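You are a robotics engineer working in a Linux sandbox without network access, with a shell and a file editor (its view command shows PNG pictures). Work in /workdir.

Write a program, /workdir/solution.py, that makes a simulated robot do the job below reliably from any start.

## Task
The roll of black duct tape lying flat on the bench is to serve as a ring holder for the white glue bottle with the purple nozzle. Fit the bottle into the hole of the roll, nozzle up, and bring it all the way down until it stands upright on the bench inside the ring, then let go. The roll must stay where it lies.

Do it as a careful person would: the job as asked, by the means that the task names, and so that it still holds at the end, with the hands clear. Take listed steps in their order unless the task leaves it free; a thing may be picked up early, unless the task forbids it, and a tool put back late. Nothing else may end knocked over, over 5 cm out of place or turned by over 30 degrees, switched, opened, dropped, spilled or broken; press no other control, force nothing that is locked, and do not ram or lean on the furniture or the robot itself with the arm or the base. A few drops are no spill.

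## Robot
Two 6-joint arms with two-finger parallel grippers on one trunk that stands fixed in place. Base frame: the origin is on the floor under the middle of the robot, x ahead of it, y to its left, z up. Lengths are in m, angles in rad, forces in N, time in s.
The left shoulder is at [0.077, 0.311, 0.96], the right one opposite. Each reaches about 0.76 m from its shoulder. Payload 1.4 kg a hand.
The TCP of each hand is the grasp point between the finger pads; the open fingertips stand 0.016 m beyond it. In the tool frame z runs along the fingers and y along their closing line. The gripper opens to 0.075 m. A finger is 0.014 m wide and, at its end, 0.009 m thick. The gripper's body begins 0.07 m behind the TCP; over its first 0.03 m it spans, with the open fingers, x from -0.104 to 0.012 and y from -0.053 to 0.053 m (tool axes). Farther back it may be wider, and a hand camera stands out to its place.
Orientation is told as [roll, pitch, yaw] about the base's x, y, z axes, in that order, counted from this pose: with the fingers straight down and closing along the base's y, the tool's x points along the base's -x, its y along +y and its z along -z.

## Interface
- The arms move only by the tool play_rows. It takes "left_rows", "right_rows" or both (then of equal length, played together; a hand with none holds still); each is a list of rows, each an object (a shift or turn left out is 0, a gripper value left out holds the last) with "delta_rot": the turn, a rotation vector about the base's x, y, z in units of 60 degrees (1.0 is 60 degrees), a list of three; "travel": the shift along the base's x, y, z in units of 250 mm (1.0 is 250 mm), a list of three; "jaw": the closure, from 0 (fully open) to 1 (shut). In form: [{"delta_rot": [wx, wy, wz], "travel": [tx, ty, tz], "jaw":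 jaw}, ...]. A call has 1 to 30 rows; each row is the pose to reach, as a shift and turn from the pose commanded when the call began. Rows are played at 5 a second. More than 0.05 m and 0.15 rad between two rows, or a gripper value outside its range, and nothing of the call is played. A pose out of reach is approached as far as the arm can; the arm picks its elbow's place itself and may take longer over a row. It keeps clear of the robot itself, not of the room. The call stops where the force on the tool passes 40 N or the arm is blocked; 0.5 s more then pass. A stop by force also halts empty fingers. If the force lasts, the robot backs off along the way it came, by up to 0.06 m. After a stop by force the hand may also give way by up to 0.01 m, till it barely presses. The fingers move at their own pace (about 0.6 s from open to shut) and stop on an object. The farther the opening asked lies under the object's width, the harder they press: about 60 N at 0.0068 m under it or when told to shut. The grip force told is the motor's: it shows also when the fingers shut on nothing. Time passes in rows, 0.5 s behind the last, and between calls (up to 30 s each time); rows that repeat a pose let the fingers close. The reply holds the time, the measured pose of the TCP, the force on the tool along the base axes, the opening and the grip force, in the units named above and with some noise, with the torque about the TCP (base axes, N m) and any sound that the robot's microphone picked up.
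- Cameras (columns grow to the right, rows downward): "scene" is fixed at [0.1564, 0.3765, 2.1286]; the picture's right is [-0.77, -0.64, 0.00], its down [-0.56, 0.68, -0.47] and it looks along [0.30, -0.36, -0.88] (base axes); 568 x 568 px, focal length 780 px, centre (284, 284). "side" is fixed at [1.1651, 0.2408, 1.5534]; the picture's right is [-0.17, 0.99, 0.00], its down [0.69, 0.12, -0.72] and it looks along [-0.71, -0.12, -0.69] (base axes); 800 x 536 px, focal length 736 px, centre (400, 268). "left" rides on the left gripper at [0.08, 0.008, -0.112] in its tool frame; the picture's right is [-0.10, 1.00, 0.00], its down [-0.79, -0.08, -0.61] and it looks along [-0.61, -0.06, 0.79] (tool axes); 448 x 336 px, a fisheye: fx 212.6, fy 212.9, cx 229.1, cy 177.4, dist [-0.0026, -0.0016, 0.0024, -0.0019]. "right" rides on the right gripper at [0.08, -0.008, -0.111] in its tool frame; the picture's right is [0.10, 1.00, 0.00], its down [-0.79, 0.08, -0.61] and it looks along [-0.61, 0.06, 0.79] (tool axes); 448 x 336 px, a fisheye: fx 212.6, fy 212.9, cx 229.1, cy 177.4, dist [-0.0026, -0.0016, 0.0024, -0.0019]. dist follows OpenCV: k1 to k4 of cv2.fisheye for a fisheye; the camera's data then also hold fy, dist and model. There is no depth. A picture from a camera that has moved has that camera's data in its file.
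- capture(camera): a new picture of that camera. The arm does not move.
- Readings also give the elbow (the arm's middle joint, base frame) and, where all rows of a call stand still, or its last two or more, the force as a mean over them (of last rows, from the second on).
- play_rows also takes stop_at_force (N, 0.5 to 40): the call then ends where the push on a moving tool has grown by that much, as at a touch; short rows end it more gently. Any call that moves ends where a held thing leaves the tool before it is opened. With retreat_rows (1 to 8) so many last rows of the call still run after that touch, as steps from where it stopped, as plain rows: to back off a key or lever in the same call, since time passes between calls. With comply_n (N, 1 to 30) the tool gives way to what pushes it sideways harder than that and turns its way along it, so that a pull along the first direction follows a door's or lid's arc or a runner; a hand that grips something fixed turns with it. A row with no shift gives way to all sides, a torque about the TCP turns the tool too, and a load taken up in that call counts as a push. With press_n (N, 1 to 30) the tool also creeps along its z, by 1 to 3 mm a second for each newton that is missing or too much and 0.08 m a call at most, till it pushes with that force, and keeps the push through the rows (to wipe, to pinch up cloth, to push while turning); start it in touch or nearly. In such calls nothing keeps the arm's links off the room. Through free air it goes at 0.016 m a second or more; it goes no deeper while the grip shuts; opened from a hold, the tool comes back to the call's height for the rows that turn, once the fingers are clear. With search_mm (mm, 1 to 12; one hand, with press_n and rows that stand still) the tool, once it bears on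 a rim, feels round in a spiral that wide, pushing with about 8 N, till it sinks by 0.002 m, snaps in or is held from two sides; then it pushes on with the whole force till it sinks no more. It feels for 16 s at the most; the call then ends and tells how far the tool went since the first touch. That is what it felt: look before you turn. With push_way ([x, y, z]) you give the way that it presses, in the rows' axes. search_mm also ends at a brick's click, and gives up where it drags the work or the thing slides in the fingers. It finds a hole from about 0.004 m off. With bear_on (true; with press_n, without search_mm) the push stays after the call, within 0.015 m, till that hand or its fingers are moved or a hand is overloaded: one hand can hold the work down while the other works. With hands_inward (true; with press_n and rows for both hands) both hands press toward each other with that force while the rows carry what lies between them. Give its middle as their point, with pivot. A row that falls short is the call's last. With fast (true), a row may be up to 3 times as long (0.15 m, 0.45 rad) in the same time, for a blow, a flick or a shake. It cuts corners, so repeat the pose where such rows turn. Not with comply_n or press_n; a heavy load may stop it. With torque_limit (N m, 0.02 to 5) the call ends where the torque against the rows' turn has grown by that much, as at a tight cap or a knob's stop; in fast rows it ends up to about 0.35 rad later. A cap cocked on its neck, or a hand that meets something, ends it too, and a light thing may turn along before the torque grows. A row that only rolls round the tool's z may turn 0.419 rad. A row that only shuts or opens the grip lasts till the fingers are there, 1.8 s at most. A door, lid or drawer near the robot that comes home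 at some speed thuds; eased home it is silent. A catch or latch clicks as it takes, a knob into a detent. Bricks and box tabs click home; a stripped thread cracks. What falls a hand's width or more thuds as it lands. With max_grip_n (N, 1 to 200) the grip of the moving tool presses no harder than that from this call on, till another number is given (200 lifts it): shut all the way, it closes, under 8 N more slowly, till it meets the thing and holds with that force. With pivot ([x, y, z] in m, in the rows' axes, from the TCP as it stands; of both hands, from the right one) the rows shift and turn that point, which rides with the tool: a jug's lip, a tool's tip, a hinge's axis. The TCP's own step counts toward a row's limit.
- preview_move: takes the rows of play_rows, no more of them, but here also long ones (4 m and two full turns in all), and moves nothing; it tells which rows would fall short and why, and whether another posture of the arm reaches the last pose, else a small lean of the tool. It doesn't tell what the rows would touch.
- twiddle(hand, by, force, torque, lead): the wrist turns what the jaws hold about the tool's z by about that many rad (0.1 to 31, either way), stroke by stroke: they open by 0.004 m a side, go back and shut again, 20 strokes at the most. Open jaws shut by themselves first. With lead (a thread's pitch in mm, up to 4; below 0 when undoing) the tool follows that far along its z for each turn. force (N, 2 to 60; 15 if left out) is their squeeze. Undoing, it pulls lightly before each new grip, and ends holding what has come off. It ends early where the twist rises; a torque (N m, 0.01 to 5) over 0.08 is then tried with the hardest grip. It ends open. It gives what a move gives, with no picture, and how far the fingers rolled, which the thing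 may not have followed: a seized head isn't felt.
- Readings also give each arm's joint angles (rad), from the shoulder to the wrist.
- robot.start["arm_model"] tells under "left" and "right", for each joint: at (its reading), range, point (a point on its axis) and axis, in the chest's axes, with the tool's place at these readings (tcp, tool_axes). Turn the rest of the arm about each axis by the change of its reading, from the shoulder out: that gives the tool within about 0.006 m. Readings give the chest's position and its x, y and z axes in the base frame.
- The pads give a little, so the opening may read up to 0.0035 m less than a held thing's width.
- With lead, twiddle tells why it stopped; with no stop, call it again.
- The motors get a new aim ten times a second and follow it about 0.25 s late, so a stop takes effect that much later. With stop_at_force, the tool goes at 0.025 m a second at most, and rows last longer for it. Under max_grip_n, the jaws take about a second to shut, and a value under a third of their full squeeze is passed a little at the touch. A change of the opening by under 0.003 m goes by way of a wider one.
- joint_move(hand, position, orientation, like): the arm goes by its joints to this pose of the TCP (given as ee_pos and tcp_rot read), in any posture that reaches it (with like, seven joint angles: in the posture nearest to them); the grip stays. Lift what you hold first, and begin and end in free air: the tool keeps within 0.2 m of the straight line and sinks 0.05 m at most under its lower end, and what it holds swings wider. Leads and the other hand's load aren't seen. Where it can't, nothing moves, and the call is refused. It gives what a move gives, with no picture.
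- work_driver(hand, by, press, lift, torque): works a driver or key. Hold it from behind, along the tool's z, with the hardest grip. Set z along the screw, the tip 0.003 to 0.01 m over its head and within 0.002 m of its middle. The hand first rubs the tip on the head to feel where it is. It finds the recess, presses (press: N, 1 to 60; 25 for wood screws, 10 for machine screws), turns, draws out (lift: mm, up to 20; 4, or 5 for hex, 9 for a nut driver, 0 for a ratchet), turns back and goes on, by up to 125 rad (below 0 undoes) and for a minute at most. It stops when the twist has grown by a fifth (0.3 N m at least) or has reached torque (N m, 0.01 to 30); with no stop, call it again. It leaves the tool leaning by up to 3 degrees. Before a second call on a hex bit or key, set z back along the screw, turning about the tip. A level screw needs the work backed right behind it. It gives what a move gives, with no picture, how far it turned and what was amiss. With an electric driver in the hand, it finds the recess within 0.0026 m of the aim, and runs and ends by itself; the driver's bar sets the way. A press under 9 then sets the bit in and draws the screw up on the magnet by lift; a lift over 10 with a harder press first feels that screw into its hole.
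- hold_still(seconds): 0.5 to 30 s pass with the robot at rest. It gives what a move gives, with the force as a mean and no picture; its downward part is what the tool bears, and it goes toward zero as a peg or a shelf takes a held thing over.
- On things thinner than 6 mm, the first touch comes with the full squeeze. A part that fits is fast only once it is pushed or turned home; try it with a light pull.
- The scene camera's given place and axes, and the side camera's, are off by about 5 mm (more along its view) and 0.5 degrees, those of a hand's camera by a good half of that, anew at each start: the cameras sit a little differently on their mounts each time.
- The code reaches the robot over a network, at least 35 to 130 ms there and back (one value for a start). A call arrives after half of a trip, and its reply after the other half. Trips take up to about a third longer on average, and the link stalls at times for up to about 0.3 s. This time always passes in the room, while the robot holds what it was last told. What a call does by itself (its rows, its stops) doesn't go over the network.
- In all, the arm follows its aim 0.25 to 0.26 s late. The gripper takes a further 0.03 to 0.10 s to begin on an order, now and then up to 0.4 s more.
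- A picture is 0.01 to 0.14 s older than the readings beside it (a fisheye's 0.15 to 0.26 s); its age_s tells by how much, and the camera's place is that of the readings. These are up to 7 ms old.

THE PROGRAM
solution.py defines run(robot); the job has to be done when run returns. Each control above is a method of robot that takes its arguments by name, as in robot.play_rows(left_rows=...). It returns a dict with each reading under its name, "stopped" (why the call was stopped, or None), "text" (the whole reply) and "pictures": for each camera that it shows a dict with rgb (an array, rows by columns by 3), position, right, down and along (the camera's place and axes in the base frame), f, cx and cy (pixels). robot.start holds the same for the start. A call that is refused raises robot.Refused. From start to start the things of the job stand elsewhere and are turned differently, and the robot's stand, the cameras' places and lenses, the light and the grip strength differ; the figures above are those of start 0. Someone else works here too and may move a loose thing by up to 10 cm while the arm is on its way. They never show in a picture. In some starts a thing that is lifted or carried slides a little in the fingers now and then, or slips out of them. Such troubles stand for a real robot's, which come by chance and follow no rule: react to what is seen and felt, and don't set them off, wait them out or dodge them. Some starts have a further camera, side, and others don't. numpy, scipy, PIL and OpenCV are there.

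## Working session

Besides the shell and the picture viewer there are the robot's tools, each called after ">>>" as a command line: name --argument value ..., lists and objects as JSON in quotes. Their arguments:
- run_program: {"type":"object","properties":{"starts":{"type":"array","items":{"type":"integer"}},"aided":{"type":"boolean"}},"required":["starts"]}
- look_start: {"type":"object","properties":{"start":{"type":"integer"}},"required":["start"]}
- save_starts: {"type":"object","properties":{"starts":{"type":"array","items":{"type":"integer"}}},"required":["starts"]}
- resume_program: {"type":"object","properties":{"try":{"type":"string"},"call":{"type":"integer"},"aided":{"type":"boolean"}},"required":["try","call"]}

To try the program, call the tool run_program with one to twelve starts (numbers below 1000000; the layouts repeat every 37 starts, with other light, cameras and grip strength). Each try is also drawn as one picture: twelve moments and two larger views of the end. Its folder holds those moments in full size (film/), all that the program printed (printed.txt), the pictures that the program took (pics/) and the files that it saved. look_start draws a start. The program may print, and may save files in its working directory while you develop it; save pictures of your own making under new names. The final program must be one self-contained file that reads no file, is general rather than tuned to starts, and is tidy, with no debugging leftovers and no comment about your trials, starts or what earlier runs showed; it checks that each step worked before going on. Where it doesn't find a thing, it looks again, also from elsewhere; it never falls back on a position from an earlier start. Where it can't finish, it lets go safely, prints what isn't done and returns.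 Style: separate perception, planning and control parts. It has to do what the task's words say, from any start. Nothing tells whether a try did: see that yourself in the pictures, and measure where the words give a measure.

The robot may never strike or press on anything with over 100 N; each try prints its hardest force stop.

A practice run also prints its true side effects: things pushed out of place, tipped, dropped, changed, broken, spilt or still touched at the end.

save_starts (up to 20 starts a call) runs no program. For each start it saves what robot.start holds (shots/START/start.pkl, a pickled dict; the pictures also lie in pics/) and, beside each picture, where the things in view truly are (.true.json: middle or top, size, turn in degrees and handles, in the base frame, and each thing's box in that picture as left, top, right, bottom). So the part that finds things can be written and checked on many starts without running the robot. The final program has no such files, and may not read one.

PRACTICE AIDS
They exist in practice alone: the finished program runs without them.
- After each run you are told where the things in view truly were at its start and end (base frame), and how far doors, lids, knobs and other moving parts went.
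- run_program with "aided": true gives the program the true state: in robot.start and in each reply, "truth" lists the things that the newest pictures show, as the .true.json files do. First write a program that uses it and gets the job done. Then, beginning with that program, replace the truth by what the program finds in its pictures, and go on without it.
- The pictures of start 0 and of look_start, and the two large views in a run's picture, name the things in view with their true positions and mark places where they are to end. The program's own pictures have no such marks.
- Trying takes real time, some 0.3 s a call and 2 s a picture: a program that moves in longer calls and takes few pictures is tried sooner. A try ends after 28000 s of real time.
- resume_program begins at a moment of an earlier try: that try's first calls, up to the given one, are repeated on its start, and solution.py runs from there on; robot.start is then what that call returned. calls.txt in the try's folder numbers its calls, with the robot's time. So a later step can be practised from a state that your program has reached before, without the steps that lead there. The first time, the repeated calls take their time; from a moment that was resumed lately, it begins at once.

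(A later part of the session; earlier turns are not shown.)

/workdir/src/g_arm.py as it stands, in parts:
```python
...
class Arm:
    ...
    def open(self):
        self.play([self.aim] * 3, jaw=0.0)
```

View /workdir/runs/038_start2022/film.png

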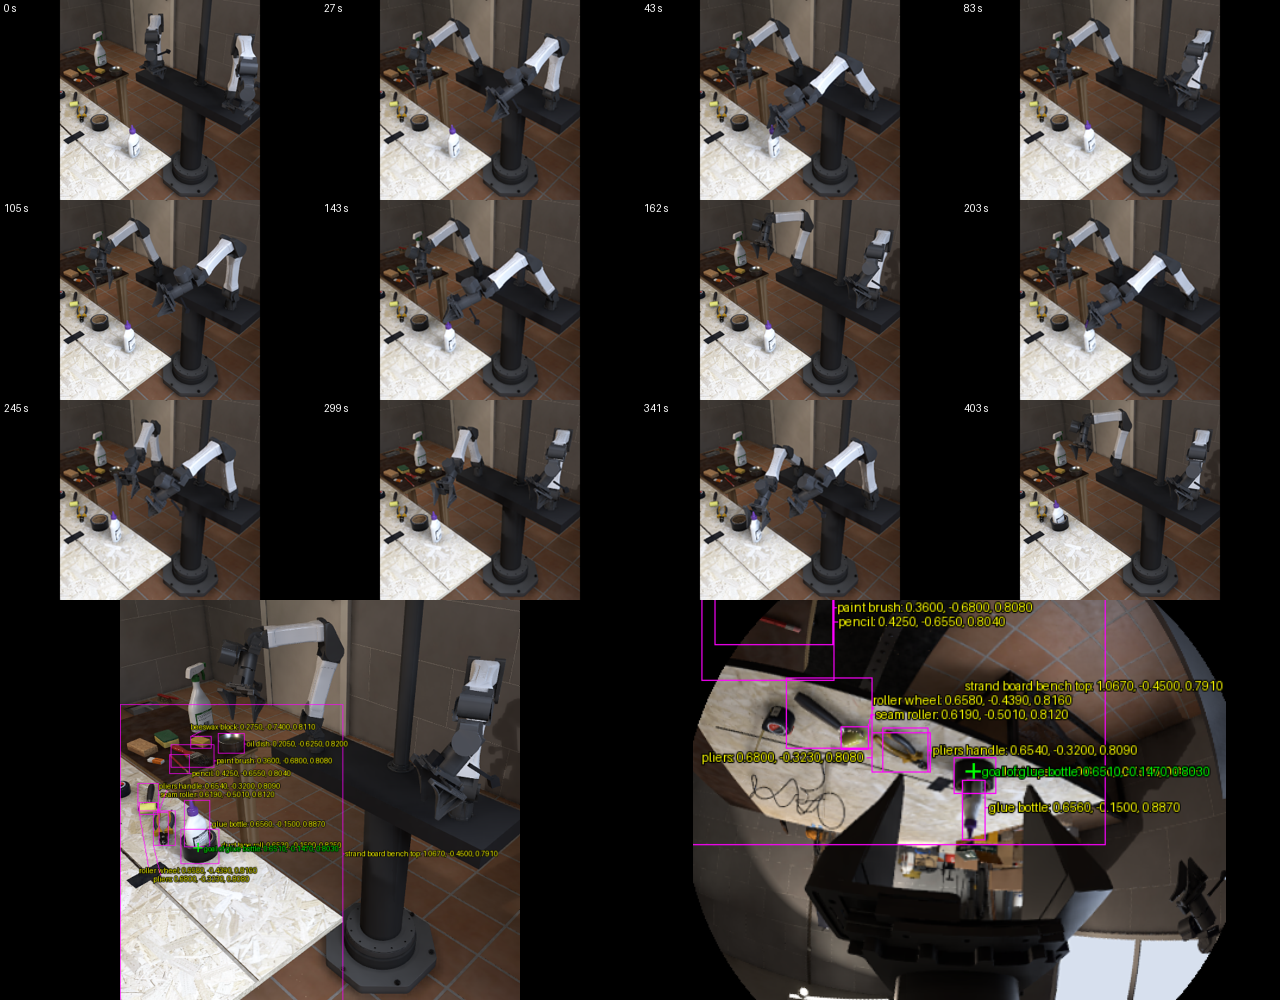

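>>> run_program --starts '[2024,2025,2026,2027,2028,2029,2030,2031,2032,2033,2034,2035]'

```text
start 2024: the program ran to its end; ended at 104 s after 48 calls; force stops 0; side effects: none; picture: runs/039_start2024/film.png
truly, at the start (base frame, m): glue bottle middle [0.62, 0.055, 0.887], turned 155.0 degrees; strand board bench top middle [1.017, -0.4, 0.791], turned -90.0 degrees; duct tape roll middle [0.595, -0.086, 0.825], turned -52.0 degrees; pliers handle middle [0.604, -0.27, 0.809], turned to 0.0 degrees (shut 0.0, open 28.0)
truly, at the end (base frame, m): glue bottle middle [0.593, -0.085, 0.887], turned 144.0 degrees; strand board bench top middle [1.017, -0.4, 0.791], turned -90.0 degrees; duct tape roll middle [0.595, -0.086, 0.825], turned -52.0 degrees; pencil middle [0.375, -0.605, 0.804], turned -98.0 degrees; seam roller middle [0.57, -0.451, 0.812], turned -122.0 degrees; paint brush middle [0.31, -0.63, 0.808], turned 94.0 degrees; roller wheel middle [0.609, -0.388, 0.816], turned to -0.2 degrees (shut 0.0, open 360.0); pliers handle middle [0.604, -0.27, 0.809], turned to 0.0 degrees (shut 0.0, open 28.0); pliers middle [0.63, -0.273, 0.808], turned -120.0 degrees; eraser middle [0.425, -0.68, 0.806], turned -65.0 degrees; beeswax block middle [0.225, -0.69, 0.811], turned -78.0 degrees; tape measure middle [0.623, -0.558, 0.817], turned -21.0 degrees
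truly, parts that move: pliers handle turns from 0 (shut) to 28 (open) degrees: 0 at the start, 0 to 0 on the way, 0 at the end; roller wheel turns from 0 (shut) to 360 (open) degrees: -0.2 at the start, -0.2 to -0.2 on the way, -0.2 at the end; tape release button slides from 0 (shut) to 3 (open) mm: -0 at the start, -0 to -0 on the way, -0 at the end
Done: the bottle stands upright on the bench inside the roll.

start 2025: the program ran to its end; ended at 102 s after 49 calls; force stops 0; side effects: none; picture: runs/039_start2025/film.png
truly, at the start (base frame, m): glue bottle middle [0.586, 0.121, 0.887], turned 24.0 degrees; strand board bench top middle [1.067, -0.4, 0.791], turned -90.0 degrees; duct tape roll middle [0.605, -0.053, 0.825], turned -52.0 degrees
truly, at the end (base frame, m): glue bottle middle [0.607, -0.053, 0.887], turned 21.0 degrees; strand board bench top middle [1.067, -0.4, 0.791], turned -90.0 degrees; duct tape roll middle [0.605, -0.053, 0.825], turned -52.0 degrees; oil dish middle [0.205, -0.575, 0.82], turned -90.0 degrees; paint brush middle [0.36, -0.63, 0.808], turned 94.0 degrees; pencil middle [0.425, -0.605, 0.804], turned -98.0 degrees; seam roller middle [0.62, -0.451, 0.812], turned -122.0 degrees; beeswax block middle [0.275, -0.69, 0.811], turned -78.0 degrees; roller wheel middle [0.659, -0.388, 0.816], turned to -0.2 degrees (shut 0.0, open 360.0); eraser middle [0.475, -0.68, 0.806], turned -65.0 degrees; pliers handle middle [0.654, -0.27, 0.809], turned to 0.0 degrees (shut 0.0, open 28.0); pliers middle [0.68, -0.273, 0.808], turned -120.0 degrees
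truly, parts that move: pliers handle turns from 0 (shut) to 28 (open) degrees: 0 at the start, 0 to 0 on the way, 0 at the end; roller wheel turns from 0 (shut) to 360 (open) degrees: -0.2 at the start, -0.2 to -0.2 on the way, -0.2 at the end
Done: the bottle stands upright on the bench inside the roll.

start 2026: the program ran to its end; ended at 106 s after 52 calls; force stops 0; side effects: none; picture: runs/039_start2026/film.png
truly, at the start (base frame, m): glue bottle middle [0.616, 0.055, 0.887], turned 176.0 degrees; strand board bench top middle [1.067, -0.45, 0.791], turned -90.0 degrees; duct tape roll middle [0.667, -0.097, 0.825], turned -52.0 degrees; pliers handle middle [0.654, -0.32, 0.809], turned to 0.0 degrees (shut 0.0, open 28.0)
truly, at the end (base frame, m): glue bottle middle [0.67, -0.097, 0.887], turned -165.0 degrees; strand board bench top middle [1.067, -0.45, 0.791], turned -90.0 degrees; duct tape roll middle [0.667, -0.097, 0.825], turned -52.0 degrees; oil dish middle [0.205, -0.625, 0.82], turned -90.0 degrees; paint brush middle [0.36, -0.68, 0.808], turned 94.0 degrees; pencil middle [0.425, -0.655, 0.804], turned -98.0 degrees; seam roller middle [0.619, -0.501, 0.812], turned -122.0 degrees; pliers handle middle [0.654, -0.32, 0.809], turned to 0.0 degrees (shut 0.0, open 28.0); roller wheel middle [0.658, -0.439, 0.816], turned to -0.2 degrees (shut 0.0, open 360.0); beeswax block middle [0.275, -0.74, 0.811], turned -78.0 degrees; pliers middle [0.68, -0.323, 0.808], turned -121.0 degrees
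truly, parts that move: pliers handle turns from 0 (shut) to 28 (open) degrees: 0 at the start, 0 to 0 on the way, 0 at the end; roller wheel turns from 0 (shut) to 360 (open) degrees: -0.2 at the start, -0.2 to -0.2 on the way, -0.2 at the end
Done: the bottle stands upright on the bench inside the roll.

start 2027: the program ran to its end; ended at 95 s after 44 calls; force stops 0; side effects: none; picture: runs/039_start2027/film.png
truly, at the start (base frame, m): glue bottle middle [0.614, 0.009, 0.887], turned -152.0 degrees; strand board bench top middle [1.067, -0.45, 0.791], turned -90.0 degrees; duct tape roll middle [0.606, -0.161, 0.825], turned -52.0 degrees; pliers handle middle [0.654, -0.32, 0.809], turned to 0.0 degrees (shut 0.0, open 28.0); pliers middle [0.68, -0.323, 0.808], turned -121.0 degrees; roller wheel middle [0.658, -0.439, 0.816], turned to -0.2 degrees (shut 0.0, open 360.0)
truly, at the end (base frame, m): glue bottle middle [0.606, -0.161, 0.887], turned -167.0 degrees; strand board bench top middle [1.067, -0.45, 0.791], turned -90.0 degrees; duct tape roll middle [0.606, -0.161, 0.825], turned -52.0 degrees; oil dish middle [0.205, -0.625, 0.82], turned -90.0 degrees; paint brush middle [0.36, -0.68, 0.808], turned 94.0 degrees; pencil middle [0.425, -0.655, 0.804], turned -98.0 degrees; seam roller middle [0.619, -0.501, 0.812], turned -122.0 degrees; pliers handle middle [0.654, -0.32, 0.809], turned to 0.0 degrees (shut 0.0, open 28.0); roller wheel middle [0.658, -0.439, 0.816], turned to -0.2 degrees (shut 0.0, open 360.0)
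truly, parts that move: pliers handle turns from 0 (shut) to 28 (open) degrees: 0 at the start, 0 to 0 on the way, 0 at the end; roller wheel turns from 0 (shut) to 360 (open) degrees: -0.2 at the start, -0.2 to -0.2 on the way, -0.2 at the end
Done: the bottle stands upright on the bench inside the roll.

start 2028: the program ran to its end; ended at 350 s after 150 calls; force stops 0; side effects: none; picture: runs/039_start2028/film.png
truly, at the start (base frame, m): glue bottle middle [0.803, 0.075, 0.887], turned -75.0 degrees; strand board bench top middle [1.117, -0.4, 0.791], turned -90.0 degrees; duct tape roll middle [0.731, -0.065, 0.825], turned -52.0 degrees
truly, at the end (base frame, m): glue bottle middle [0.731, -0.065, 0.887], turned -161.0 degrees; strand board bench top middle [1.117, -0.4, 0.791], turned -90.0 degrees; duct tape roll middle [0.731, -0.065, 0.825], turned -52.0 degrees; oil dish middle [0.255, -0.575, 0.82], turned -90.0 degrees; paint brush middle [0.41, -0.63, 0.808], turned 94.0 degrees; pencil middle [0.475, -0.605, 0.804], turned -98.0 degrees; beeswax block middle [0.325, -0.69, 0.811], turned -78.0 degrees; seam roller middle [0.67, -0.451, 0.812], turned -122.0 degrees; eraser middle [0.525, -0.68, 0.806], turned -65.0 degrees
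truly, parts that move: pliers handle turns from 0 (shut) to 28 (open) degrees: 0 at the start, 0 to 0 on the way, 0 at the end; roller wheel turns from 0 (shut) to 360 (open) degrees: -0.2 at the start, -0.2 to -0.2 on the way, -0.2 at the end; tape release button slides from 0 (shut) to 3 (open) mm: -0 at the start, -0 to -0 on the way, -0 at the end
Setback: the grip closed from 0.041 m to 0.008 m
Done: the bottle stands upright on the bench inside the roll.

start 2029: the program ran to its end; ended at 186 s after 85 calls; force stops 0; side effects: none; picture: runs/039_start2029/film.png
truly, at the start (base frame, m): glue bottle middle [0.74, 0.048, 0.887], turned 134.0 degrees; strand board bench top middle [1.067, -0.4, 0.791], turned -90.0 degrees; duct tape roll middle [0.681, -0.104, 0.825], turned -52.0 degrees
truly, at the end (base frame, m): glue bottle middle [0.683, -0.104, 0.887], turned -159.0 degrees; strand board bench top middle [1.067, -0.4, 0.791], turned -90.0 degrees; duct tape roll middle [0.681, -0.104, 0.825], turned -52.0 degrees; oil dish middle [0.205, -0.575, 0.82], turned -90.0 degrees; paint brush middle [0.36, -0.63, 0.808], turned 94.0 degrees; pencil middle [0.425, -0.605, 0.804], turned -98.0 degrees; seam roller middle [0.619, -0.451, 0.812], turned -122.0 degrees; beeswax block middle [0.275, -0.69, 0.811], turned -78.0 degrees; roller wheel middle [0.658, -0.389, 0.816], turned to -0.2 degrees (shut 0.0, open 360.0); pliers handle middle [0.654, -0.27, 0.809], turned to 0.0 degrees (shut 0.0, open 28.0); eraser middle [0.475, -0.68, 0.806], turned -65.0 degrees; pliers middle [0.68, -0.273, 0.808], turned -121.0 degrees
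truly, parts that move: pliers handle turns from 0 (shut) to 28 (open) degrees: 0 at the start, 0 to 0 on the way, 0 at the end; roller wheel turns from 0 (shut) to 360 (open) degrees: -0.2 at the start, -0.2 to -0.2 on the way, -0.2 at the end; measuring tape slides from 0 (shut) to 50 (open) mm: 50 at the start, 44 to 50 on the way, 50 at the end; tape release button slides from 0 (shut) to 3 (open) mm: -0 at the start, -0 to -0 on the way, -0 at the end
Done: the bottle stands upright on the bench inside the roll.

start 2030: the program ran to its end; ended at 101 s after 50 calls; force stops 0; side effects: none; picture: runs/039_start2030/film.png
truly, at the start (base frame, m): glue bottle middle [0.589, 0.066, 0.887], turned -124.0 degrees; strand board bench top middle [1.067, -0.4, 0.791], turned -90.0 degrees; duct tape roll middle [0.635, -0.108, 0.825], turned -52.0 degrees; pliers handle middle [0.654, -0.27, 0.809], turned to 0.0 degrees (shut 0.0, open 28.0); pliers middle [0.68, -0.273, 0.808], turned -121.0 degrees
truly, at the end (base frame, m): glue bottle middle [0.634, -0.107, 0.887], turned -152.0 degrees; strand board bench top middle [1.067, -0.4, 0.791], turned -90.0 degrees; duct tape roll middle [0.635, -0.108, 0.825], turned -52.0 degrees; oil dish middle [0.205, -0.575, 0.82], turned -90.0 degrees; paint brush middle [0.36, -0.63, 0.808], turned 94.0 degrees; pencil middle [0.425, -0.605, 0.804], turned -98.0 degrees; seam roller middle [0.619, -0.451, 0.812], turned -122.0 degrees; beeswax block middle [0.275, -0.69, 0.811], turned -78.0 degrees; roller wheel middle [0.658, -0.389, 0.816], turned to -0.2 degrees (shut 0.0, open 360.0); pliers handle middle [0.654, -0.27, 0.809], turned to 0.0 degrees (shut 0.0, open 28.0); pliers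 middle [0.68, -0.273, 0.808], turned -121.0 degrees; eraser middle [0.475, -0.68, 0.806], turned -65.0 degrees
truly, parts that move: pliers handle turns from 0 (shut) to 28 (open) degrees: 0 at the start, 0 to 0 on the way, 0 at the end; roller wheel turns from 0 (shut) to 360 (open) degrees: -0.2 at the start, -0.2 to -0.2 on the way, -0.2 at the end
Done: the bottle stands upright on the bench inside the roll.

start 2031: the program ran to its end; ended at 170 s after 79 calls; force stops 0; side effects: none; picture: runs/039_start2031/film.png
truly, at the start (base frame, m): glue bottle middle [0.723, 0.09, 0.887], turned 8.0 degrees; strand board bench top middle [1.067, -0.4, 0.791], turned -90.0 degrees; duct tape roll middle [0.68, -0.068, 0.825], turned -52.0 degrees
truly, at the end (base frame, m): glue bottle middle [0.683, -0.067, 0.887], turned 21.0 degrees; strand board bench top middle [1.067, -0.4, 0.791], turned -90.0 degrees; duct tape roll middle [0.68, -0.068, 0.825], turned -52.0 degrees; oil dish middle [0.205, -0.575, 0.82], turned -90.0 degrees; paint brush middle [0.36, -0.63, 0.808], turned 94.0 degrees; pencil middle [0.425, -0.605, 0.804], turned -98.0 degrees; seam roller middle [0.62, -0.451, 0.812], turned -122.0 degrees; roller wheel middle [0.659, -0.388, 0.816], turned to -0.2 degrees (shut 0.0, open 360.0); beeswax block middle [0.275, -0.69, 0.811], turned -78.0 degrees; pliers handle middle [0.654, -0.27, 0.809], turned to 0.0 degrees (shut 0.0, open 28.0); pliers middle [0.68, -0.273, 0.808], turned -120.0 degrees; eraser middle [0.475, -0.68, 0.806], turned -65.0 degrees
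truly, parts that move: pliers handle turns from 0 (shut) to 28 (open) degrees: 0 at the start, 0 to 0 on the way, 0 at the end; roller wheel turns from 0 (shut) to 360 (open) degrees: -0.2 at the start, -0.2 to -0.2 on the way, -0.2 at the end; tape release button slides from 0 (shut) to 3 (open) mm: -0 at the start, -0 to -0 on the way, -0 at the end; measuring tape slides from 0 (shut) to 50 (open) mm: 44 at the start, 44 to 50 on the way, 50 at the end
Done: the bottle stands upright on the bench inside the roll.

start 2032: the program ran to its end; ended at 108 s after 52 calls; force stops 0; side effects: none; picture: runs/039_start2032/film.png
truly, at the start (base frame, m): glue bottle middle [0.75, 0.214, 0.887], turned -15.0 degrees; strand board bench top middle [1.067, -0.35, 0.791], turned -90.0 degrees; duct tape roll middle [0.665, -0.017, 0.825], turned -52.0 degrees
truly, at the end (base frame, m): glue bottle middle [0.664, -0.018, 0.887], turned -28.0 degrees; strand board bench top middle [1.067, -0.35, 0.791], turned -90.0 degrees; duct tape roll middle [0.665, -0.017, 0.825], turned -52.0 degrees; oil dish middle [0.205, -0.525, 0.82], turned -90.0 degrees; paint brush middle [0.36, -0.58, 0.808], turned 94.0 degrees; pencil middle [0.425, -0.555, 0.804], turned -98.0 degrees; beeswax block middle [0.275, -0.64, 0.811], turned -78.0 degrees; seam roller middle [0.619, -0.401, 0.812], turned -122.0 degrees; eraser middle [0.475, -0.63, 0.806], turned -65.0 degrees; roller wheel middle [0.658, -0.339, 0.816], turned to -0.2 degrees (shut 0.0, open 360.0); spray bottle middle [0.185, -0.76, 0.935], turned 10.0 degrees; pliers handle middle [0.654, -0.22, 0.809], turned to 0.0 degrees (shut 0.0, open 28.0)
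truly, parts that move: pliers handle turns from 0 (shut) to 28 (open) degrees: 0 at the start, 0 to 0 on the way, 0 at the end; roller wheel turns from 0 (shut) to 360 (open) degrees: -0.2 at the start, -0.2 to -0.2 on the way, -0.2 at the end; measuring tape slides from 0 (shut) to 50 (open) mm: 44 at the start, 44 to 44 on the way, 44 at the end; tape release button slides from 0 (shut) to 3 (open) mm: -0 at the start, -0 to -0 on the way, -0 at the end
Done: the bottle stands upright on the bench inside the roll.

start 2033: the program ran to its end; ended at 131 s after 61 calls; force stops 0; side effects: none; picture: runs/039_start2033/film.png
truly, at the start (base frame, m): glue bottle middle [0.643, 0.143, 0.887], turned 46.0 degrees; strand board bench top middle [1.017, -0.45, 0.791], turned -90.0 degrees; duct tape roll middle [0.581, -0.119, 0.825], turned -52.0 degrees; pliers handle middle [0.604, -0.32, 0.809], turned to 0.0 degrees (shut 0.0, open 28.0); pliers middle [0.63, -0.323, 0.808], turned -121.0 degrees
truly, at the end (base frame, m): glue bottle middle [0.58, -0.119, 0.887], turned -14.0 degrees; strand board bench top middle [1.017, -0.45, 0.791], turned -90.0 degrees; duct tape roll middle [0.581, -0.119, 0.825], turned -52.0 degrees; oil dish middle [0.155, -0.625, 0.82], turned -90.0 degrees; seam roller middle [0.569, -0.501, 0.812], turned -122.0 degrees; pencil middle [0.375, -0.655, 0.804], turned -98.0 degrees; pliers handle middle [0.604, -0.32, 0.809], turned to 0.0 degrees (shut 0.0, open 28.0); paint brush middle [0.31, -0.68, 0.808], turned 94.0 degrees; roller wheel middle [0.608, -0.439, 0.816], turned to -0.2 degrees (shut 0.0, open 360.0); pliers middle [0.63, -0.323, 0.808], turned -121.0 degrees; beeswax block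 middle [0.225, -0.74, 0.811], turned -78.0 degrees
truly, parts that move: pliers handle turns from 0 (shut) to 28 (open) degrees: 0 at the start, 0 to 0 on the way, 0 at the end; roller wheel turns from 0 (shut) to 360 (open) degrees: -0.2 at the start, -0.2 to -0.2 on the way, -0.2 at the end; tape release button slides from 0 (shut) to 3 (open) mm: -0 at the start, -0 to -0 on the way, -0 at the end
Done: the bottle stands upright on the bench inside the roll.

start 2034: the program ran to its end; ended at 188 s after 94 calls; force stops 0; side effects: none; picture: runs/039_start2034/film.png
truly, at the start (base frame, m): glue bottle middle [0.667, 0.211, 0.887], turned -88.0 degrees; strand board bench top middle [1.117, -0.4, 0.791], turned -90.0 degrees; duct tape roll middle [0.726, -0.052, 0.825], turned -52.0 degrees
truly, at the end (base frame, m): glue bottle middle [0.727, -0.052, 0.887], turned -160.0 degrees; strand board bench top middle [1.117, -0.4, 0.791], turned -90.0 degrees; duct tape roll middle [0.726, -0.052, 0.825], turned -52.0 degrees; oil dish middle [0.255, -0.575, 0.82], turned -90.0 degrees; paint brush middle [0.41, -0.63, 0.808], turned 94.0 degrees; pencil middle [0.475, -0.605, 0.804], turned -98.0 degrees; beeswax block middle [0.325, -0.69, 0.811], turned -78.0 degrees; seam roller middle [0.669, -0.451, 0.812], turned -122.0 degrees
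truly, parts that move: pliers handle turns from 0 (shut) to 28 (open) degrees: 0 at the start, 0 to 0 on the way, 0 at the end; roller wheel turns from 0 (shut) to 360 (open) degrees: -0.2 at the start, -0.2 to -0.2 on the way, -0.2 at the end; tape release button slides from 0 (shut) to 3 (open) mm: -0 at the start, -0 to -0 on the way, -0 at the end
Done: the bottle stands upright on the bench inside the roll.

start 2035: the program ran to its end; ended at 182 s after 86 calls; force stops 0; side effects: none; picture: runs/039_start2035/film.png
truly, at the start (base frame, m): glue bottle middle [0.666, 0.082, 0.887], turned 83.0 degrees; strand board bench top middle [1.067, -0.45, 0.791], turned -90.0 degrees; duct tape roll middle [0.706, -0.068, 0.825], turned -52.0 degrees; pliers handle middle [0.654, -0.32, 0.809], turned to 0.0 degrees (shut 0.0, open 28.0)
truly, at the end (base frame, m): glue bottle middle [0.708, -0.067, 0.887], turned 21.0 degrees; strand board bench top middle [1.067, -0.45, 0.791], turned -90.0 degrees; duct tape roll middle [0.706, -0.068, 0.825], turned -52.0 degrees; oil dish middle [0.205, -0.625, 0.82], turned -90.0 degrees; pencil middle [0.425, -0.655, 0.804], turned -98.0 degrees; seam roller middle [0.619, -0.501, 0.812], turned -122.0 degrees; paint brush middle [0.36, -0.68, 0.808], turned 94.0 degrees; pliers handle middle [0.654, -0.32, 0.809], turned to 0.0 degrees (shut 0.0, open 28.0); roller wheel middle [0.658, -0.439, 0.816], turned to -0.2 degrees (shut 0.0, open 360.0); pliers middle [0.68, -0.323, 0.808], turned -121.0 degrees
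truly, parts that move: pliers handle turns from 0 (shut) to 28 (open) degrees: 0 at the start, 0 to 0 on the way, 0 at the end; roller wheel turns from 0 (shut) to 360 (open) degrees: -0.2 at the start, -0.2 to -0.2 on the way, -0.2 at the end; tape release button slides from 0 (shut) to 3 (open) mm: -0 at the start, -0 to -0 on the way, -0 at the end
Done: the bottle stands upright on the bench inside the roll.
```

View /workdir/runs/039_start2028/film.png

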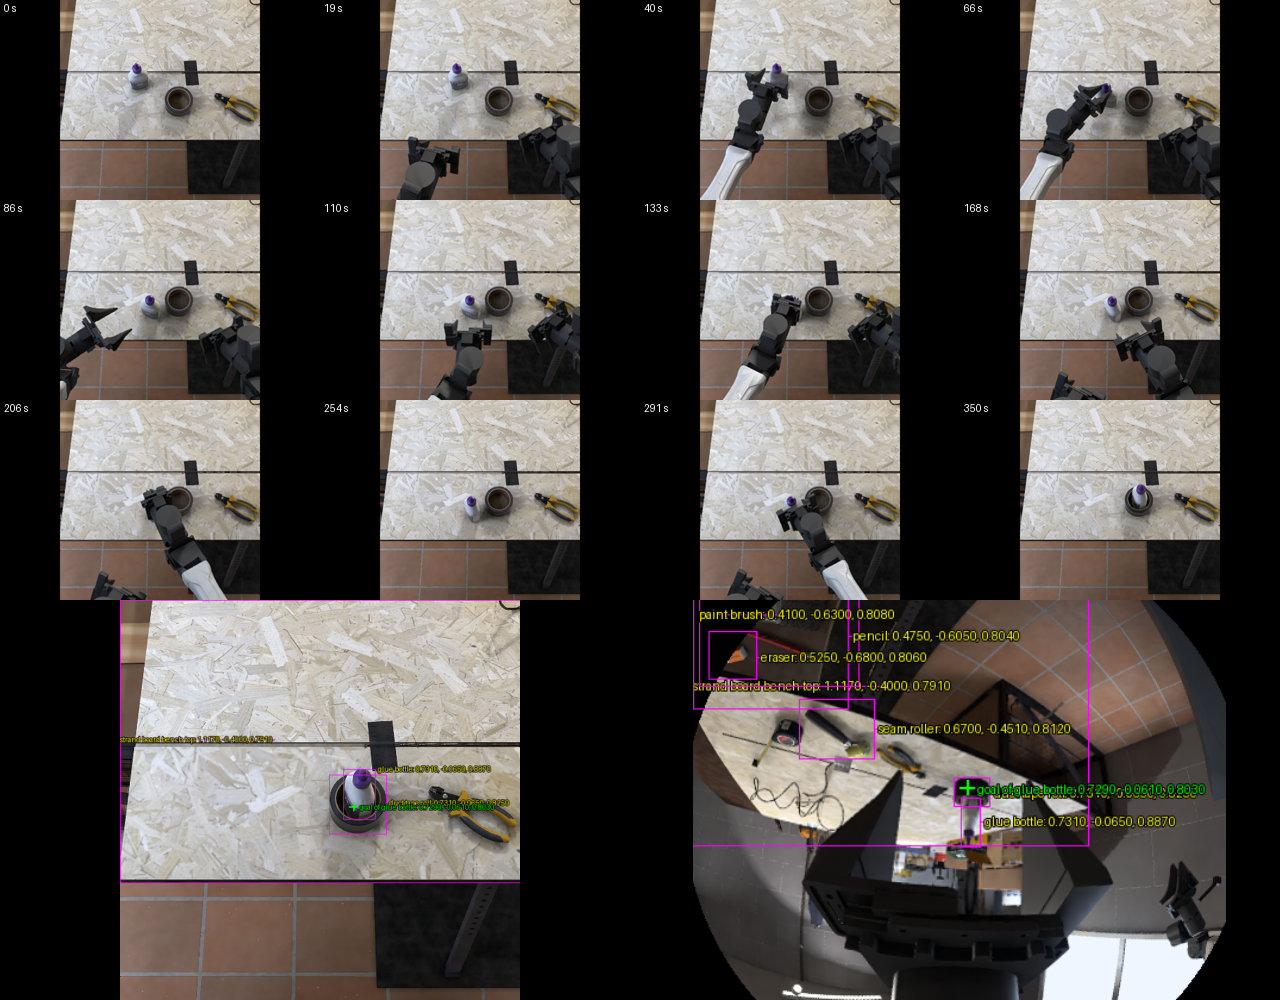

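```bash
cd /workdir; sed -n 85,125p runs/039_start2028/calls.txt | tr '\n' ';'; ls runs/039_start2028/pics | grep png | tr '\n' ' '
```

```text
85 189.3 s play_rows;86 189.3 s capture;87 189.4 s capture;88 192.1 s play_rows;89 194.6 s play_rows;90 197.1 s play_rows;91 197.1 s capture;92 197.2 s capture;93 200.1 s play_rows;94 202.0 s play_rows;95 202.1 s capture;96 202.1 s capture;97 205.8 s play_rows;98 205.8 s capture;99 205.9 s capture;100 229.2 s joint_move;101 230.3 s play_rows;102 231.9 s play_rows;103 237.9 s play_rows;104 241.7 s play_rows;105 246.4 s play_rows;106 252.5 s play_rows;107 254.5 s play_rows;108 254.5 s capture;109 265.0 s play_rows;110 271.2 s play_rows;111 272.8 s play_rows;112 272.8 s capture;113 276.0 s capture;114 276.1 s capture;115 283.9 s play_rows;116 284.0 s capture;117 284.1 s capture;118 291.2 s play_rows;119 293.4 s play_rows;120 293.4 s capture;121 293.5 s capture;122 297.6 s play_rows;123 299.8 s play_rows;124 299.9 s capture;125 299.9 s capture;000_left.png 000_right.png 000_scene.png 000_side.png 001_scene.png 010_scene.png 011_left.png 012_right.png 015_left.png 016_right.png 020_left.png 021_right.png 027_left.png 028_right.png 034_left.png 035_right.png 042_left.png 043_right.png 046_left.png 047_right.png 053_left.png 054_right.png 059_scene.png 060_left.png 061_right.png 064_left.png 065_right.png 068_left.png 069_right.png 074_left.png 075_right.png 083_left.png 084_right.png 088_left.png 089_right.png 094_left.png 095_right.png 099_scene.png 100_left.png 101_right.png 104_left.png 105_right.png 108_left.png 109_right.png 114_left.png 115_right.png 118_left.png 119_right.png 122_left.png 123_right.png 135_scene.png 140_scene.png 141_left.png 142_right.png 144_left.png 145_right.png 149_left.png 150_right.png 153_left.png 154_right.png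 157_left.png 158_right.png 161_left.png 162_right.png 164_left.png 165_right.png 167_left.png 168_right.png 171_left.png 172_right.png 177_left.png 178_right.png 
```

```bash
cd /workdir && python - <<'E'
from PIL import Image
d='runs/039_start2028/pics/'
fs=['114_left','118_left','122_left','114_right' if 0 else '115_right','119_right','123_right']
im=Image.new('RGB',(448*3,336*2))
for i,f in enumerate(fs): im.paste(Image.open(d+f+'.png').rotate(180),(448*(i%3),336*(i//3)))
im.save('v/slip2028.png')
E
```

```text
(no output)
```

View /workdir/v/slip2028.png

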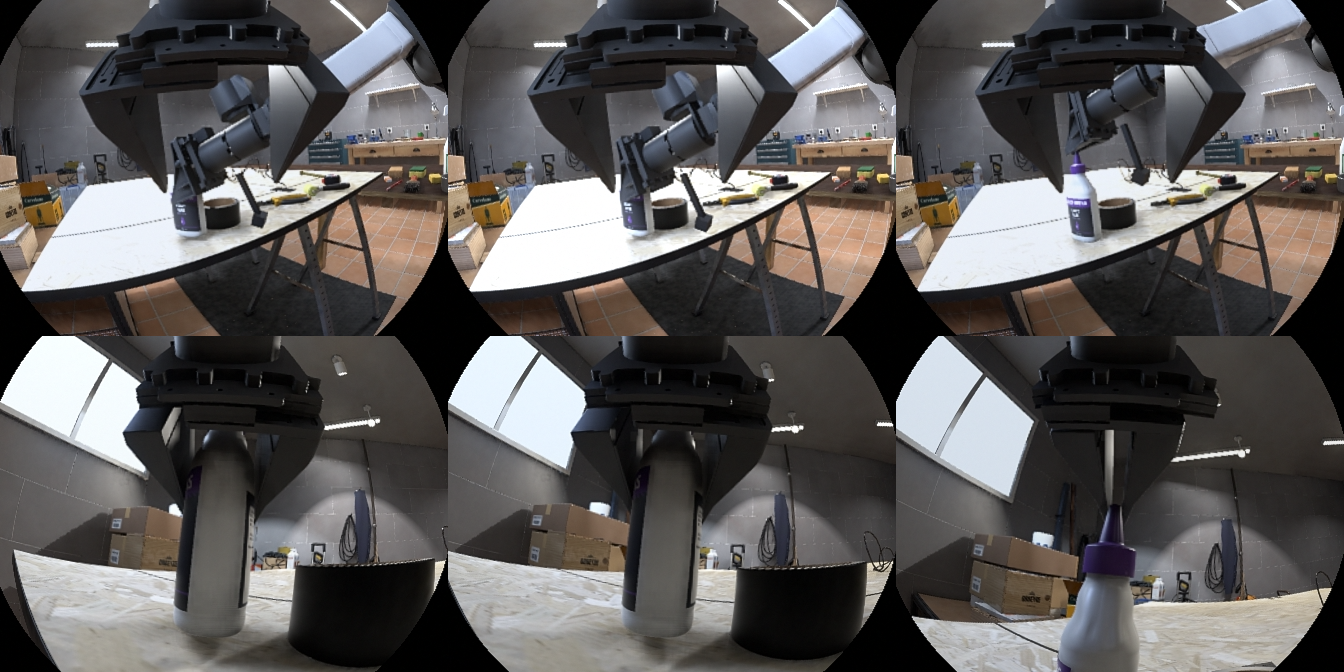

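>>> run_program --starts '[2036,2065,2071,2066,2050,2041,2043,2046,2059,2069,2072,2102]'

```text
start 2036: the program ran to its end; ended at 169 s after 82 calls; force stops 0; side effects: none; picture: runs/040_start2036/film.png
truly, at the start (base frame, m): glue bottle middle [0.749, -0.083, 0.887], turned -173.0 degrees; strand board bench top middle [1.067, -0.45, 0.791], turned -90.0 degrees; duct tape roll middle [0.627, -0.107, 0.825], turned -52.0 degrees; pliers handle middle [0.654, -0.32, 0.809], turned to 0.0 degrees (shut 0.0, open 28.0)
truly, at the end (base frame, m): glue bottle middle [0.627, -0.108, 0.887], turned -162.0 degrees; strand board bench top middle [1.067, -0.45, 0.791], turned -90.0 degrees; duct tape roll middle [0.627, -0.107, 0.825], turned -52.0 degrees; oil dish middle [0.205, -0.625, 0.82], turned -90.0 degrees; paint brush middle [0.36, -0.68, 0.808], turned 94.0 degrees; pencil middle [0.425, -0.655, 0.804], turned -98.0 degrees; seam roller middle [0.619, -0.501, 0.812], turned -122.0 degrees; pliers handle middle [0.654, -0.32, 0.809], turned to 0.0 degrees (shut 0.0, open 28.0); roller wheel middle [0.658, -0.439, 0.816], turned to -0.2 degrees (shut 0.0, open 360.0); pliers middle [0.68, -0.323, 0.808], turned -121.0 degrees; beeswax block middle [0.275, -0.74, 0.811], turned -78.0 degrees
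truly, parts that move: pliers handle turns from 0 (shut) to 28 (open) degrees: 0 at the start, 0 to 0 on the way, 0 at the end; roller wheel turns from 0 (shut) to 360 (open) degrees: -0.2 at the start, -0.2 to -0.2 on the way, -0.2 at the end
Done: the bottle stands upright on the bench inside the roll.

start 2065: the program ran to its end; ended at 366 s after 149 calls; force stops 0; side effects: none; picture: runs/040_start2065/film.png
truly, at the start (base frame, m): glue bottle middle [0.803, 0.075, 0.887], turned -75.0 degrees; strand board bench top middle [1.117, -0.4, 0.791], turned -90.0 degrees; duct tape roll middle [0.731, -0.065, 0.825], turned -52.0 degrees
truly, at the end (base frame, m): glue bottle middle [0.733, -0.065, 0.887], turned -161.0 degrees; strand board bench top middle [1.117, -0.4, 0.791], turned -90.0 degrees; duct tape roll middle [0.731, -0.065, 0.825], turned -52.0 degrees; oil dish middle [0.255, -0.575, 0.82], turned -90.0 degrees; paint brush middle [0.41, -0.63, 0.808], turned 94.0 degrees; pencil middle [0.475, -0.605, 0.804], turned -98.0 degrees; beeswax block middle [0.325, -0.69, 0.811], turned -78.0 degrees; seam roller middle [0.669, -0.451, 0.812], turned -122.0 degrees
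truly, parts that move: pliers handle turns from 0 (shut) to 28 (open) degrees: 0 at the start, 0 to 0 on the way, 0 at the end; roller wheel turns from 0 (shut) to 360 (open) degrees: -0.2 at the start, -0.2 to -0.2 on the way, -0.2 at the end; tape release button slides from 0 (shut) to 3 (open) mm: -0 at the start, -0 to -0 on the way, -0 at the end
Setback: the grip closed from 0.029 m to 0.007 m
Done: the bottle stands upright on the bench inside the roll.

start 2071: the program ran to its end; ended at 193 s after 91 calls; force stops 0; side effects: none; picture: runs/040_start2071/film.png
truly, at the start (base frame, m): glue bottle middle [0.667, 0.211, 0.887], turned -88.0 degrees; strand board bench top middle [1.117, -0.4, 0.791], turned -90.0 degrees; duct tape roll middle [0.726, -0.052, 0.825], turned -52.0 degrees
truly, at the end (base frame, m): glue bottle middle [0.725, -0.052, 0.887], turned -160.0 degrees; strand board bench top middle [1.117, -0.4, 0.791], turned -90.0 degrees; duct tape roll middle [0.726, -0.052, 0.825], turned -52.0 degrees; oil dish middle [0.255, -0.575, 0.82], turned -90.0 degrees; paint brush middle [0.41, -0.63, 0.808], turned 94.0 degrees; pencil middle [0.475, -0.605, 0.804], turned -98.0 degrees; beeswax block middle [0.325, -0.69, 0.811], turned -78.0 degrees; seam roller middle [0.669, -0.451, 0.812], turned -122.0 degrees
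truly, parts that move: pliers handle turns from 0 (shut) to 28 (open) degrees: 0 at the start, 0 to 0 on the way, 0 at the end; roller wheel turns from 0 (shut) to 360 (open) degrees: -0.2 at the start, -0.2 to -0.2 on the way, -0.2 at the end; tape release button slides from 0 (shut) to 3 (open) mm: -0 at the start, -0 to -0 on the way, -0 at the end
Done: the bottle stands upright on the bench inside the roll.

start 2066: the program ran to its end; ended at 181 s after 82 calls; force stops 0; side effects: none; picture: runs/040_start2066/film.png
truly, at the start (base frame, m): glue bottle middle [0.74, 0.048, 0.887], turned 134.0 degrees; strand board bench top middle [1.067, -0.4, 0.791], turned -90.0 degrees; duct tape roll middle [0.681, -0.104, 0.825], turned -52.0 degrees; pliers handle middle [0.654, -0.27, 0.809], turned to 0.0 degrees (shut 0.0, open 28.0); oil dish middle [0.205, -0.575, 0.82], turned -90.0 degrees
truly, at the end (base frame, m): glue bottle middle [0.683, -0.104, 0.887], turned 178.0 degrees; strand board bench top middle [1.067, -0.4, 0.791], turned -90.0 degrees; duct tape roll middle [0.681, -0.104, 0.825], turned -52.0 degrees; oil dish middle [0.205, -0.575, 0.82], turned -90.0 degrees; paint brush middle [0.36, -0.63, 0.808], turned 94.0 degrees; pencil middle [0.425, -0.605, 0.804], turned -98.0 degrees; seam roller middle [0.619, -0.451, 0.812], turned -122.0 degrees; beeswax block middle [0.275, -0.69, 0.811], turned -78.0 degrees; roller wheel middle [0.658, -0.389, 0.816], turned to -0.2 degrees (shut 0.0, open 360.0); pliers handle middle [0.654, -0.27, 0.809], turned to 0.0 degrees (shut 0.0, open 28.0); eraser middle [0.475, -0.68, 0.806], turned -65.0 degrees
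truly, parts that move: pliers handle turns from 0 (shut) to 28 (open) degrees: 0 at the start, 0 to 0 on the way, 0 at the end; roller wheel turns from 0 (shut) to 360 (open) degrees: -0.2 at the start, -0.2 to -0.2 on the way, -0.2 at the end; measuring tape slides from 0 (shut) to 50 (open) mm: 50 at the start, 44 to 50 on the way, 50 at the end; tape release button slides from 0 (shut) to 3 (open) mm: -0 at the start, -0 to -0 on the way, -0 at the end
Done: the bottle stands upright on the bench inside the roll.

start 2050: the program ran to its end; ended at 109 s after 51 calls; force stops 0; side effects: none; picture: runs/040_start2050/film.png
truly, at the start (base frame, m): glue bottle middle [0.629, 0.122, 0.887], turned -65.0 degrees; strand board bench top middle [1.117, -0.4, 0.791], turned -90.0 degrees; duct tape roll middle [0.648, -0.068, 0.825], turned -52.0 degrees
truly, at the end (base frame, m): glue bottle middle [0.647, -0.07, 0.887], turned -39.0 degrees; strand board bench top middle [1.117, -0.4, 0.791], turned -90.0 degrees; duct tape roll middle [0.648, -0.068, 0.825], turned -52.0 degrees; oil dish middle [0.255, -0.575, 0.82], turned -90.0 degrees; paint brush middle [0.41, -0.63, 0.808], turned 94.0 degrees; pencil middle [0.475, -0.605, 0.804], turned -98.0 degrees; beeswax block middle [0.325, -0.69, 0.811], turned -78.0 degrees; seam roller middle [0.67, -0.451, 0.812], turned -122.0 degrees; eraser middle [0.525, -0.68, 0.806], turned -65.0 degrees
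truly, parts that move: pliers handle turns from 0 (shut) to 28 (open) degrees: 0 at the start, 0 to 0 on the way, 0 at the end; roller wheel turns from 0 (shut) to 360 (open) degrees: -0.2 at the start, -0.2 to -0.2 on the way, -0.2 at the end
Done: the bottle stands upright on the bench inside the roll.

start 2041: the program ran to its end; ended at 176 s after 76 calls; force stops 0; side effects: none; picture: runs/040_start2041/film.png
truly, at the start (base frame, m): glue bottle middle [0.71, 0.019, 0.887], turned 110.0 degrees; strand board bench top middle [1.067, -0.4, 0.791], turned -90.0 degrees; duct tape roll middle [0.641, -0.101, 0.825], turned -52.0 degrees; pliers handle middle [0.654, -0.27, 0.809], turned to 0.0 degrees (shut 0.0, open 28.0); pliers middle [0.68, -0.273, 0.808], turned -121.0 degrees
truly, at the end (base frame, m): glue bottle middle [0.641, -0.1, 0.887], turned 148.0 degrees; strand board bench top middle [1.067, -0.4, 0.791], turned -90.0 degrees; duct tape roll middle [0.641, -0.101, 0.825], turned -52.0 degrees; oil dish middle [0.205, -0.575, 0.82], turned -90.0 degrees; paint brush middle [0.36, -0.63, 0.808], turned 94.0 degrees; pencil middle [0.425, -0.605, 0.804], turned -98.0 degrees; seam roller middle [0.619, -0.451, 0.812], turned -122.0 degrees; roller wheel middle [0.658, -0.389, 0.816], turned to -0.2 degrees (shut 0.0, open 360.0); pliers handle middle [0.654, -0.27, 0.809], turned to 0.0 degrees (shut 0.0, open 28.0); eraser middle [0.475, -0.68, 0.806], turned -65.0 degrees; pliers middle [0.68, -0.273, 0.808], turned -121.0 degrees
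truly, parts that move: pliers handle turns from 0 (shut) to 28 (open) degrees: 0 at the start, 0 to 0 on the way, 0 at the end; roller wheel turns from 0 (shut) to 360 (open) degrees: -0.2 at the start, -0.2 to -0.2 on the way, -0.2 at the end; tape release button slides from 0 (shut) to 3 (open) mm: -0 at the start, -0 to -0 on the way, -0 at the end; measuring tape slides from 0 (shut) to 50 (open) mm: 50 at the start, 44 to 50 on the way, 50 at the end
Done: the bottle stands upright on the bench inside the roll.

start 2043: the program ran to its end; ended at 181 s after 77 calls; force stops 0; side effects: none; picture: runs/040_start2043/film.png
truly, at the start (base frame, m): glue bottle middle [0.591, 0.166, 0.887], turned 100.0 degrees; strand board bench top middle [1.067, -0.4, 0.791], turned -90.0 degrees; duct tape roll middle [0.631, -0.062, 0.825], turned -52.0 degrees
truly, at the end (base frame, m): glue bottle middle [0.634, -0.064, 0.887], turned 146.0 degrees; strand board bench top middle [1.067, -0.4, 0.791], turned -90.0 degrees; duct tape roll middle [0.631, -0.062, 0.825], turned -52.0 degrees; oil dish middle [0.205, -0.575, 0.82], turned -90.0 degrees; paint brush middle [0.36, -0.63, 0.808], turned 94.0 degrees; pencil middle [0.425, -0.605, 0.804], turned -98.0 degrees; seam roller middle [0.619, -0.451, 0.812], turned -122.0 degrees; roller wheel middle [0.658, -0.389, 0.816], turned to -0.2 degrees (shut 0.0, open 360.0); eraser middle [0.475, -0.68, 0.806], turned -65.0 degrees; pliers handle middle [0.654, -0.27, 0.809], turned to 0.0 degrees (shut 0.0, open 28.0); pliers middle [0.68, -0.273, 0.808], turned -121.0 degrees
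truly, parts that move: pliers handle turns from 0 (shut) to 28 (open) degrees: 0 at the start, 0 to 0 on the way, 0 at the end; roller wheel turns from 0 (shut) to 360 (open) degrees: -0.2 at the start, -0.2 to -0.2 on the way, -0.2 at the end; tape release button slides from 0 (shut) to 3 (open) mm: -0 at the start, -0 to -0 on the way, -0 at the end
Setback: the grip closed from 0.042 m to 0.036 m
Done: the bottle stands upright on the bench inside the roll.

start 2046: the program ran to its end; ended at 106 s after 50 calls; force stops 0; side effects: none; picture: runs/040_start2046/film.png
truly, at the start (base frame, m): glue bottle middle [0.706, 0.178, 0.887], turned 12.0 degrees; strand board bench top middle [1.067, -0.35, 0.791], turned -90.0 degrees; duct tape roll middle [0.627, -0.013, 0.825], turned -52.0 degrees
truly, at the end (base frame, m): glue bottle middle [0.626, -0.012, 0.887], turned -16.0 degrees; strand board bench top middle [1.067, -0.35, 0.791], turned -90.0 degrees; duct tape roll middle [0.627, -0.013, 0.825], turned -52.0 degrees; paint brush middle [0.36, -0.58, 0.808], turned 94.0 degrees; pencil middle [0.425, -0.555, 0.804], turned -98.0 degrees; seam roller middle [0.62, -0.401, 0.812], turned -122.0 degrees; eraser middle [0.475, -0.63, 0.806], turned -65.0 degrees; roller wheel middle [0.659, -0.338, 0.816], turned to -0.2 degrees (shut 0.0, open 360.0)
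truly, parts that move: pliers handle turns from 0 (shut) to 28 (open) degrees: 0 at the start, 0 to 0 on the way, 0 at the end; roller wheel turns from 0 (shut) to 360 (open) degrees: -0.2 at the start, -0.2 to -0.2 on the way, -0.2 at the end; tape release button slides from 0 (shut) to 3 (open) mm: -0 at the start, -0 to -0 on the way, -0 at the end; measuring tape slides from 0 (shut) to 50 (open) mm: 44 at the start, 44 to 44 on the way, 44 at the end
Done: the bottle stands upright on the bench inside the roll.

start 2059: the program ran to its end; ended at 240 s after 103 calls; force stops 0; side effects: none; picture: runs/040_start2059/film.png
truly, at the start (base frame, m): glue bottle middle [0.653, 0.151, 0.887], turned 22.0 degrees; strand board bench top middle [1.067, -0.45, 0.791], turned -90.0 degrees; duct tape roll middle [0.653, -0.15, 0.825], turned -52.0 degrees; pliers handle middle [0.654, -0.32, 0.809], turned to 0.0 degrees (shut 0.0, open 28.0)
truly, at the end (base frame, m): glue bottle middle [0.656, -0.151, 0.887], turned 14.0 degrees; strand board bench top middle [1.067, -0.45, 0.791], turned -90.0 degrees; duct tape roll middle [0.653, -0.15, 0.825], turned -52.0 degrees; oil dish middle [0.205, -0.625, 0.82], turned -90.0 degrees; paint brush middle [0.36, -0.68, 0.808], turned 94.0 degrees; pencil middle [0.425, -0.655, 0.804], turned -98.0 degrees; seam roller middle [0.619, -0.501, 0.812], turned -122.0 degrees; pliers handle middle [0.654, -0.32, 0.809], turned to 0.0 degrees (shut 0.0, open 28.0); roller wheel middle [0.658, -0.439, 0.816], turned to -0.2 degrees (shut 0.0, open 360.0); beeswax block middle [0.275, -0.74, 0.811], turned -78.0 degrees; pliers middle [0.68, -0.323, 0.808], turned -121.0 degrees
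truly, parts that move: pliers handle turns from 0 (shut) to 28 (open) degrees: 0 at the start, 0 to 0 on the way, 0 at the end; roller wheel turns from 0 (shut) to 360 (open) degrees: -0.2 at the start, -0.2 to -0.2 on the way, -0.2 at the end; tape release button slides from 0 (shut) to 3 (open) mm: -0 at the start, -0 to -0 on the way, -0 at the end; measuring tape slides from 0 (shut) to 50 (open) mm: 44 at the start, 44 to 44 on the way, 44 at the end
Setback: the grip closed from 0.029 m to 0.000 m
Done: the bottle stands upright on the bench inside the roll.

start 2069: the program ran to its end; ended at 282 s after 110 calls; force stops 0; side effects: none; picture: runs/040_start2069/film.png
truly, at the start (base frame, m): glue bottle middle [0.75, 0.214, 0.887], turned -15.0 degrees; strand board bench top middle [1.067, -0.35, 0.791], turned -90.0 degrees; duct tape roll middle [0.665, -0.017, 0.825], turned -52.0 degrees
truly, at the end (base frame, m): glue bottle middle [0.666, -0.017, 0.887], turned -28.0 degrees; strand board bench top middle [1.067, -0.35, 0.791], turned -90.0 degrees; duct tape roll middle [0.665, -0.017, 0.825], turned -52.0 degrees; paint brush middle [0.36, -0.58, 0.808], turned 94.0 degrees; pencil middle [0.425, -0.555, 0.804], turned -98.0 degrees; seam roller middle [0.62, -0.401, 0.812], turned -122.0 degrees; eraser middle [0.475, -0.63, 0.806], turned -65.0 degrees; roller wheel middle [0.659, -0.338, 0.816], turned to -0.2 degrees (shut 0.0, open 360.0); pliers handle middle [0.654, -0.22, 0.809], turned to 0.0 degrees (shut 0.0, open 28.0); pliers middle [0.68, -0.223, 0.808], turned -120.0 degrees; tape measure middle [0.673, -0.508, 0.817], turned -21.0 degrees
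truly, parts that move: pliers handle turns from 0 (shut) to 28 (open) degrees: 0 at the start, 0 to 0 on the way, 0 at the end; roller wheel turns from 0 (shut) to 360 (open) degrees: -0.2 at the start, -0.2 to -0.2 on the way, -0.2 at the end; tape release button slides from 0 (shut) to 3 (open) mm: -0 at the start, -0 to -0 on the way, -0 at the end; measuring tape slides from 0 (shut) to 50 (open) mm: 44 at the start, 44 to 44 on the way, 44 at the end
Setback: the grip closed from 0.043 m to 0.029 m
Setback: the grip closed from 0.041 m to 0.029 m
Done: the bottle stands upright on the bench inside the roll.

start 2072: the program ran to its end; ended at 190 s after 87 calls; force stops 0; side effects: none; picture: runs/040_start2072/film.png
truly, at the start (base frame, m): glue bottle middle [0.666, 0.082, 0.887], turned 83.0 degrees; strand board bench top middle [1.067, -0.45, 0.791], turned -90.0 degrees; duct tape roll middle [0.706, -0.068, 0.825], turned -52.0 degrees; pliers handle middle [0.654, -0.32, 0.809], turned to 0.0 degrees (shut 0.0, open 28.0)
truly, at the end (base frame, m): glue bottle middle [0.707, -0.069, 0.887], turned 20.0 degrees; strand board bench top middle [1.067, -0.45, 0.791], turned -90.0 degrees; duct tape roll middle [0.706, -0.068, 0.825], turned -52.0 degrees; oil dish middle [0.205, -0.625, 0.82], turned -90.0 degrees; pencil middle [0.425, -0.655, 0.804], turned -98.0 degrees; paint brush middle [0.36, -0.68, 0.808], turned 94.0 degrees; seam roller middle [0.619, -0.501, 0.812], turned -122.0 degrees; pliers handle middle [0.654, -0.32, 0.809], turned to 0.0 degrees (shut 0.0, open 28.0); roller wheel middle [0.658, -0.439, 0.816], turned to -0.2 degrees (shut 0.0, open 360.0); pliers middle [0.68, -0.323, 0.808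], turned -121.0 degrees
truly, parts that move: pliers handle turns from 0 (shut) to 28 (open) degrees: 0 at the start, 0 to 0 on the way, 0 at the end; roller wheel turns from 0 (shut) to 360 (open) degrees: -0.2 at the start, -0.2 to -0.2 on the way, -0.2 at the end
Done: the bottle stands upright on the bench inside the roll.

start 2102: the program ran to its end; ended at 513 s after 198 calls; force stops 0; side effects: none; picture: runs/040_start2102/film.png
truly, at the start (base frame, m): glue bottle middle [0.803, 0.075, 0.887], turned -75.0 degrees; strand board bench top middle [1.117, -0.4, 0.791], turned -90.0 degrees; duct tape roll middle [0.731, -0.065, 0.825], turned -52.0 degrees
truly, at the end (base frame, m): glue bottle middle [0.736, -0.068, 0.887], turned -154.0 degrees; strand board bench top middle [1.117, -0.4, 0.791], turned -90.0 degrees; duct tape roll middle [0.732, -0.065, 0.825], turned -52.0 degrees; oil dish middle [0.255, -0.575, 0.82], turned -90.0 degrees; paint brush middle [0.41, -0.63, 0.808], turned 94.0 degrees; pencil middle [0.475, -0.605, 0.804], turned -98.0 degrees; beeswax block middle [0.325, -0.69, 0.811], turned -78.0 degrees; seam roller middle [0.67, -0.451, 0.812], turned -122.0 degrees
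truly, parts that move: pliers handle turns from 0 (shut) to 28 (open) degrees: 0 at the start, 0 to 0 on the way, 0 at the end; roller wheel turns from 0 (shut) to 360 (open) degrees: -0.2 at the start, -0.2 to -0.2 on the way, -0.2 at the end; tape release button slides from 0 (shut) to 3 (open) mm: -0 at the start, -0 to -0 on the way, -0 at the end
Setback: the grip closed from 0.029 m to 0.000 m
Setback: the grip closed from 0.029 m to 0.000 m
Setback: the grip closed from 0.029 m to 0.000 m
Setback: the grip closed from 0.029 m to 0.000 m
Done: the bottle stands upright on the bench inside the roll.
```

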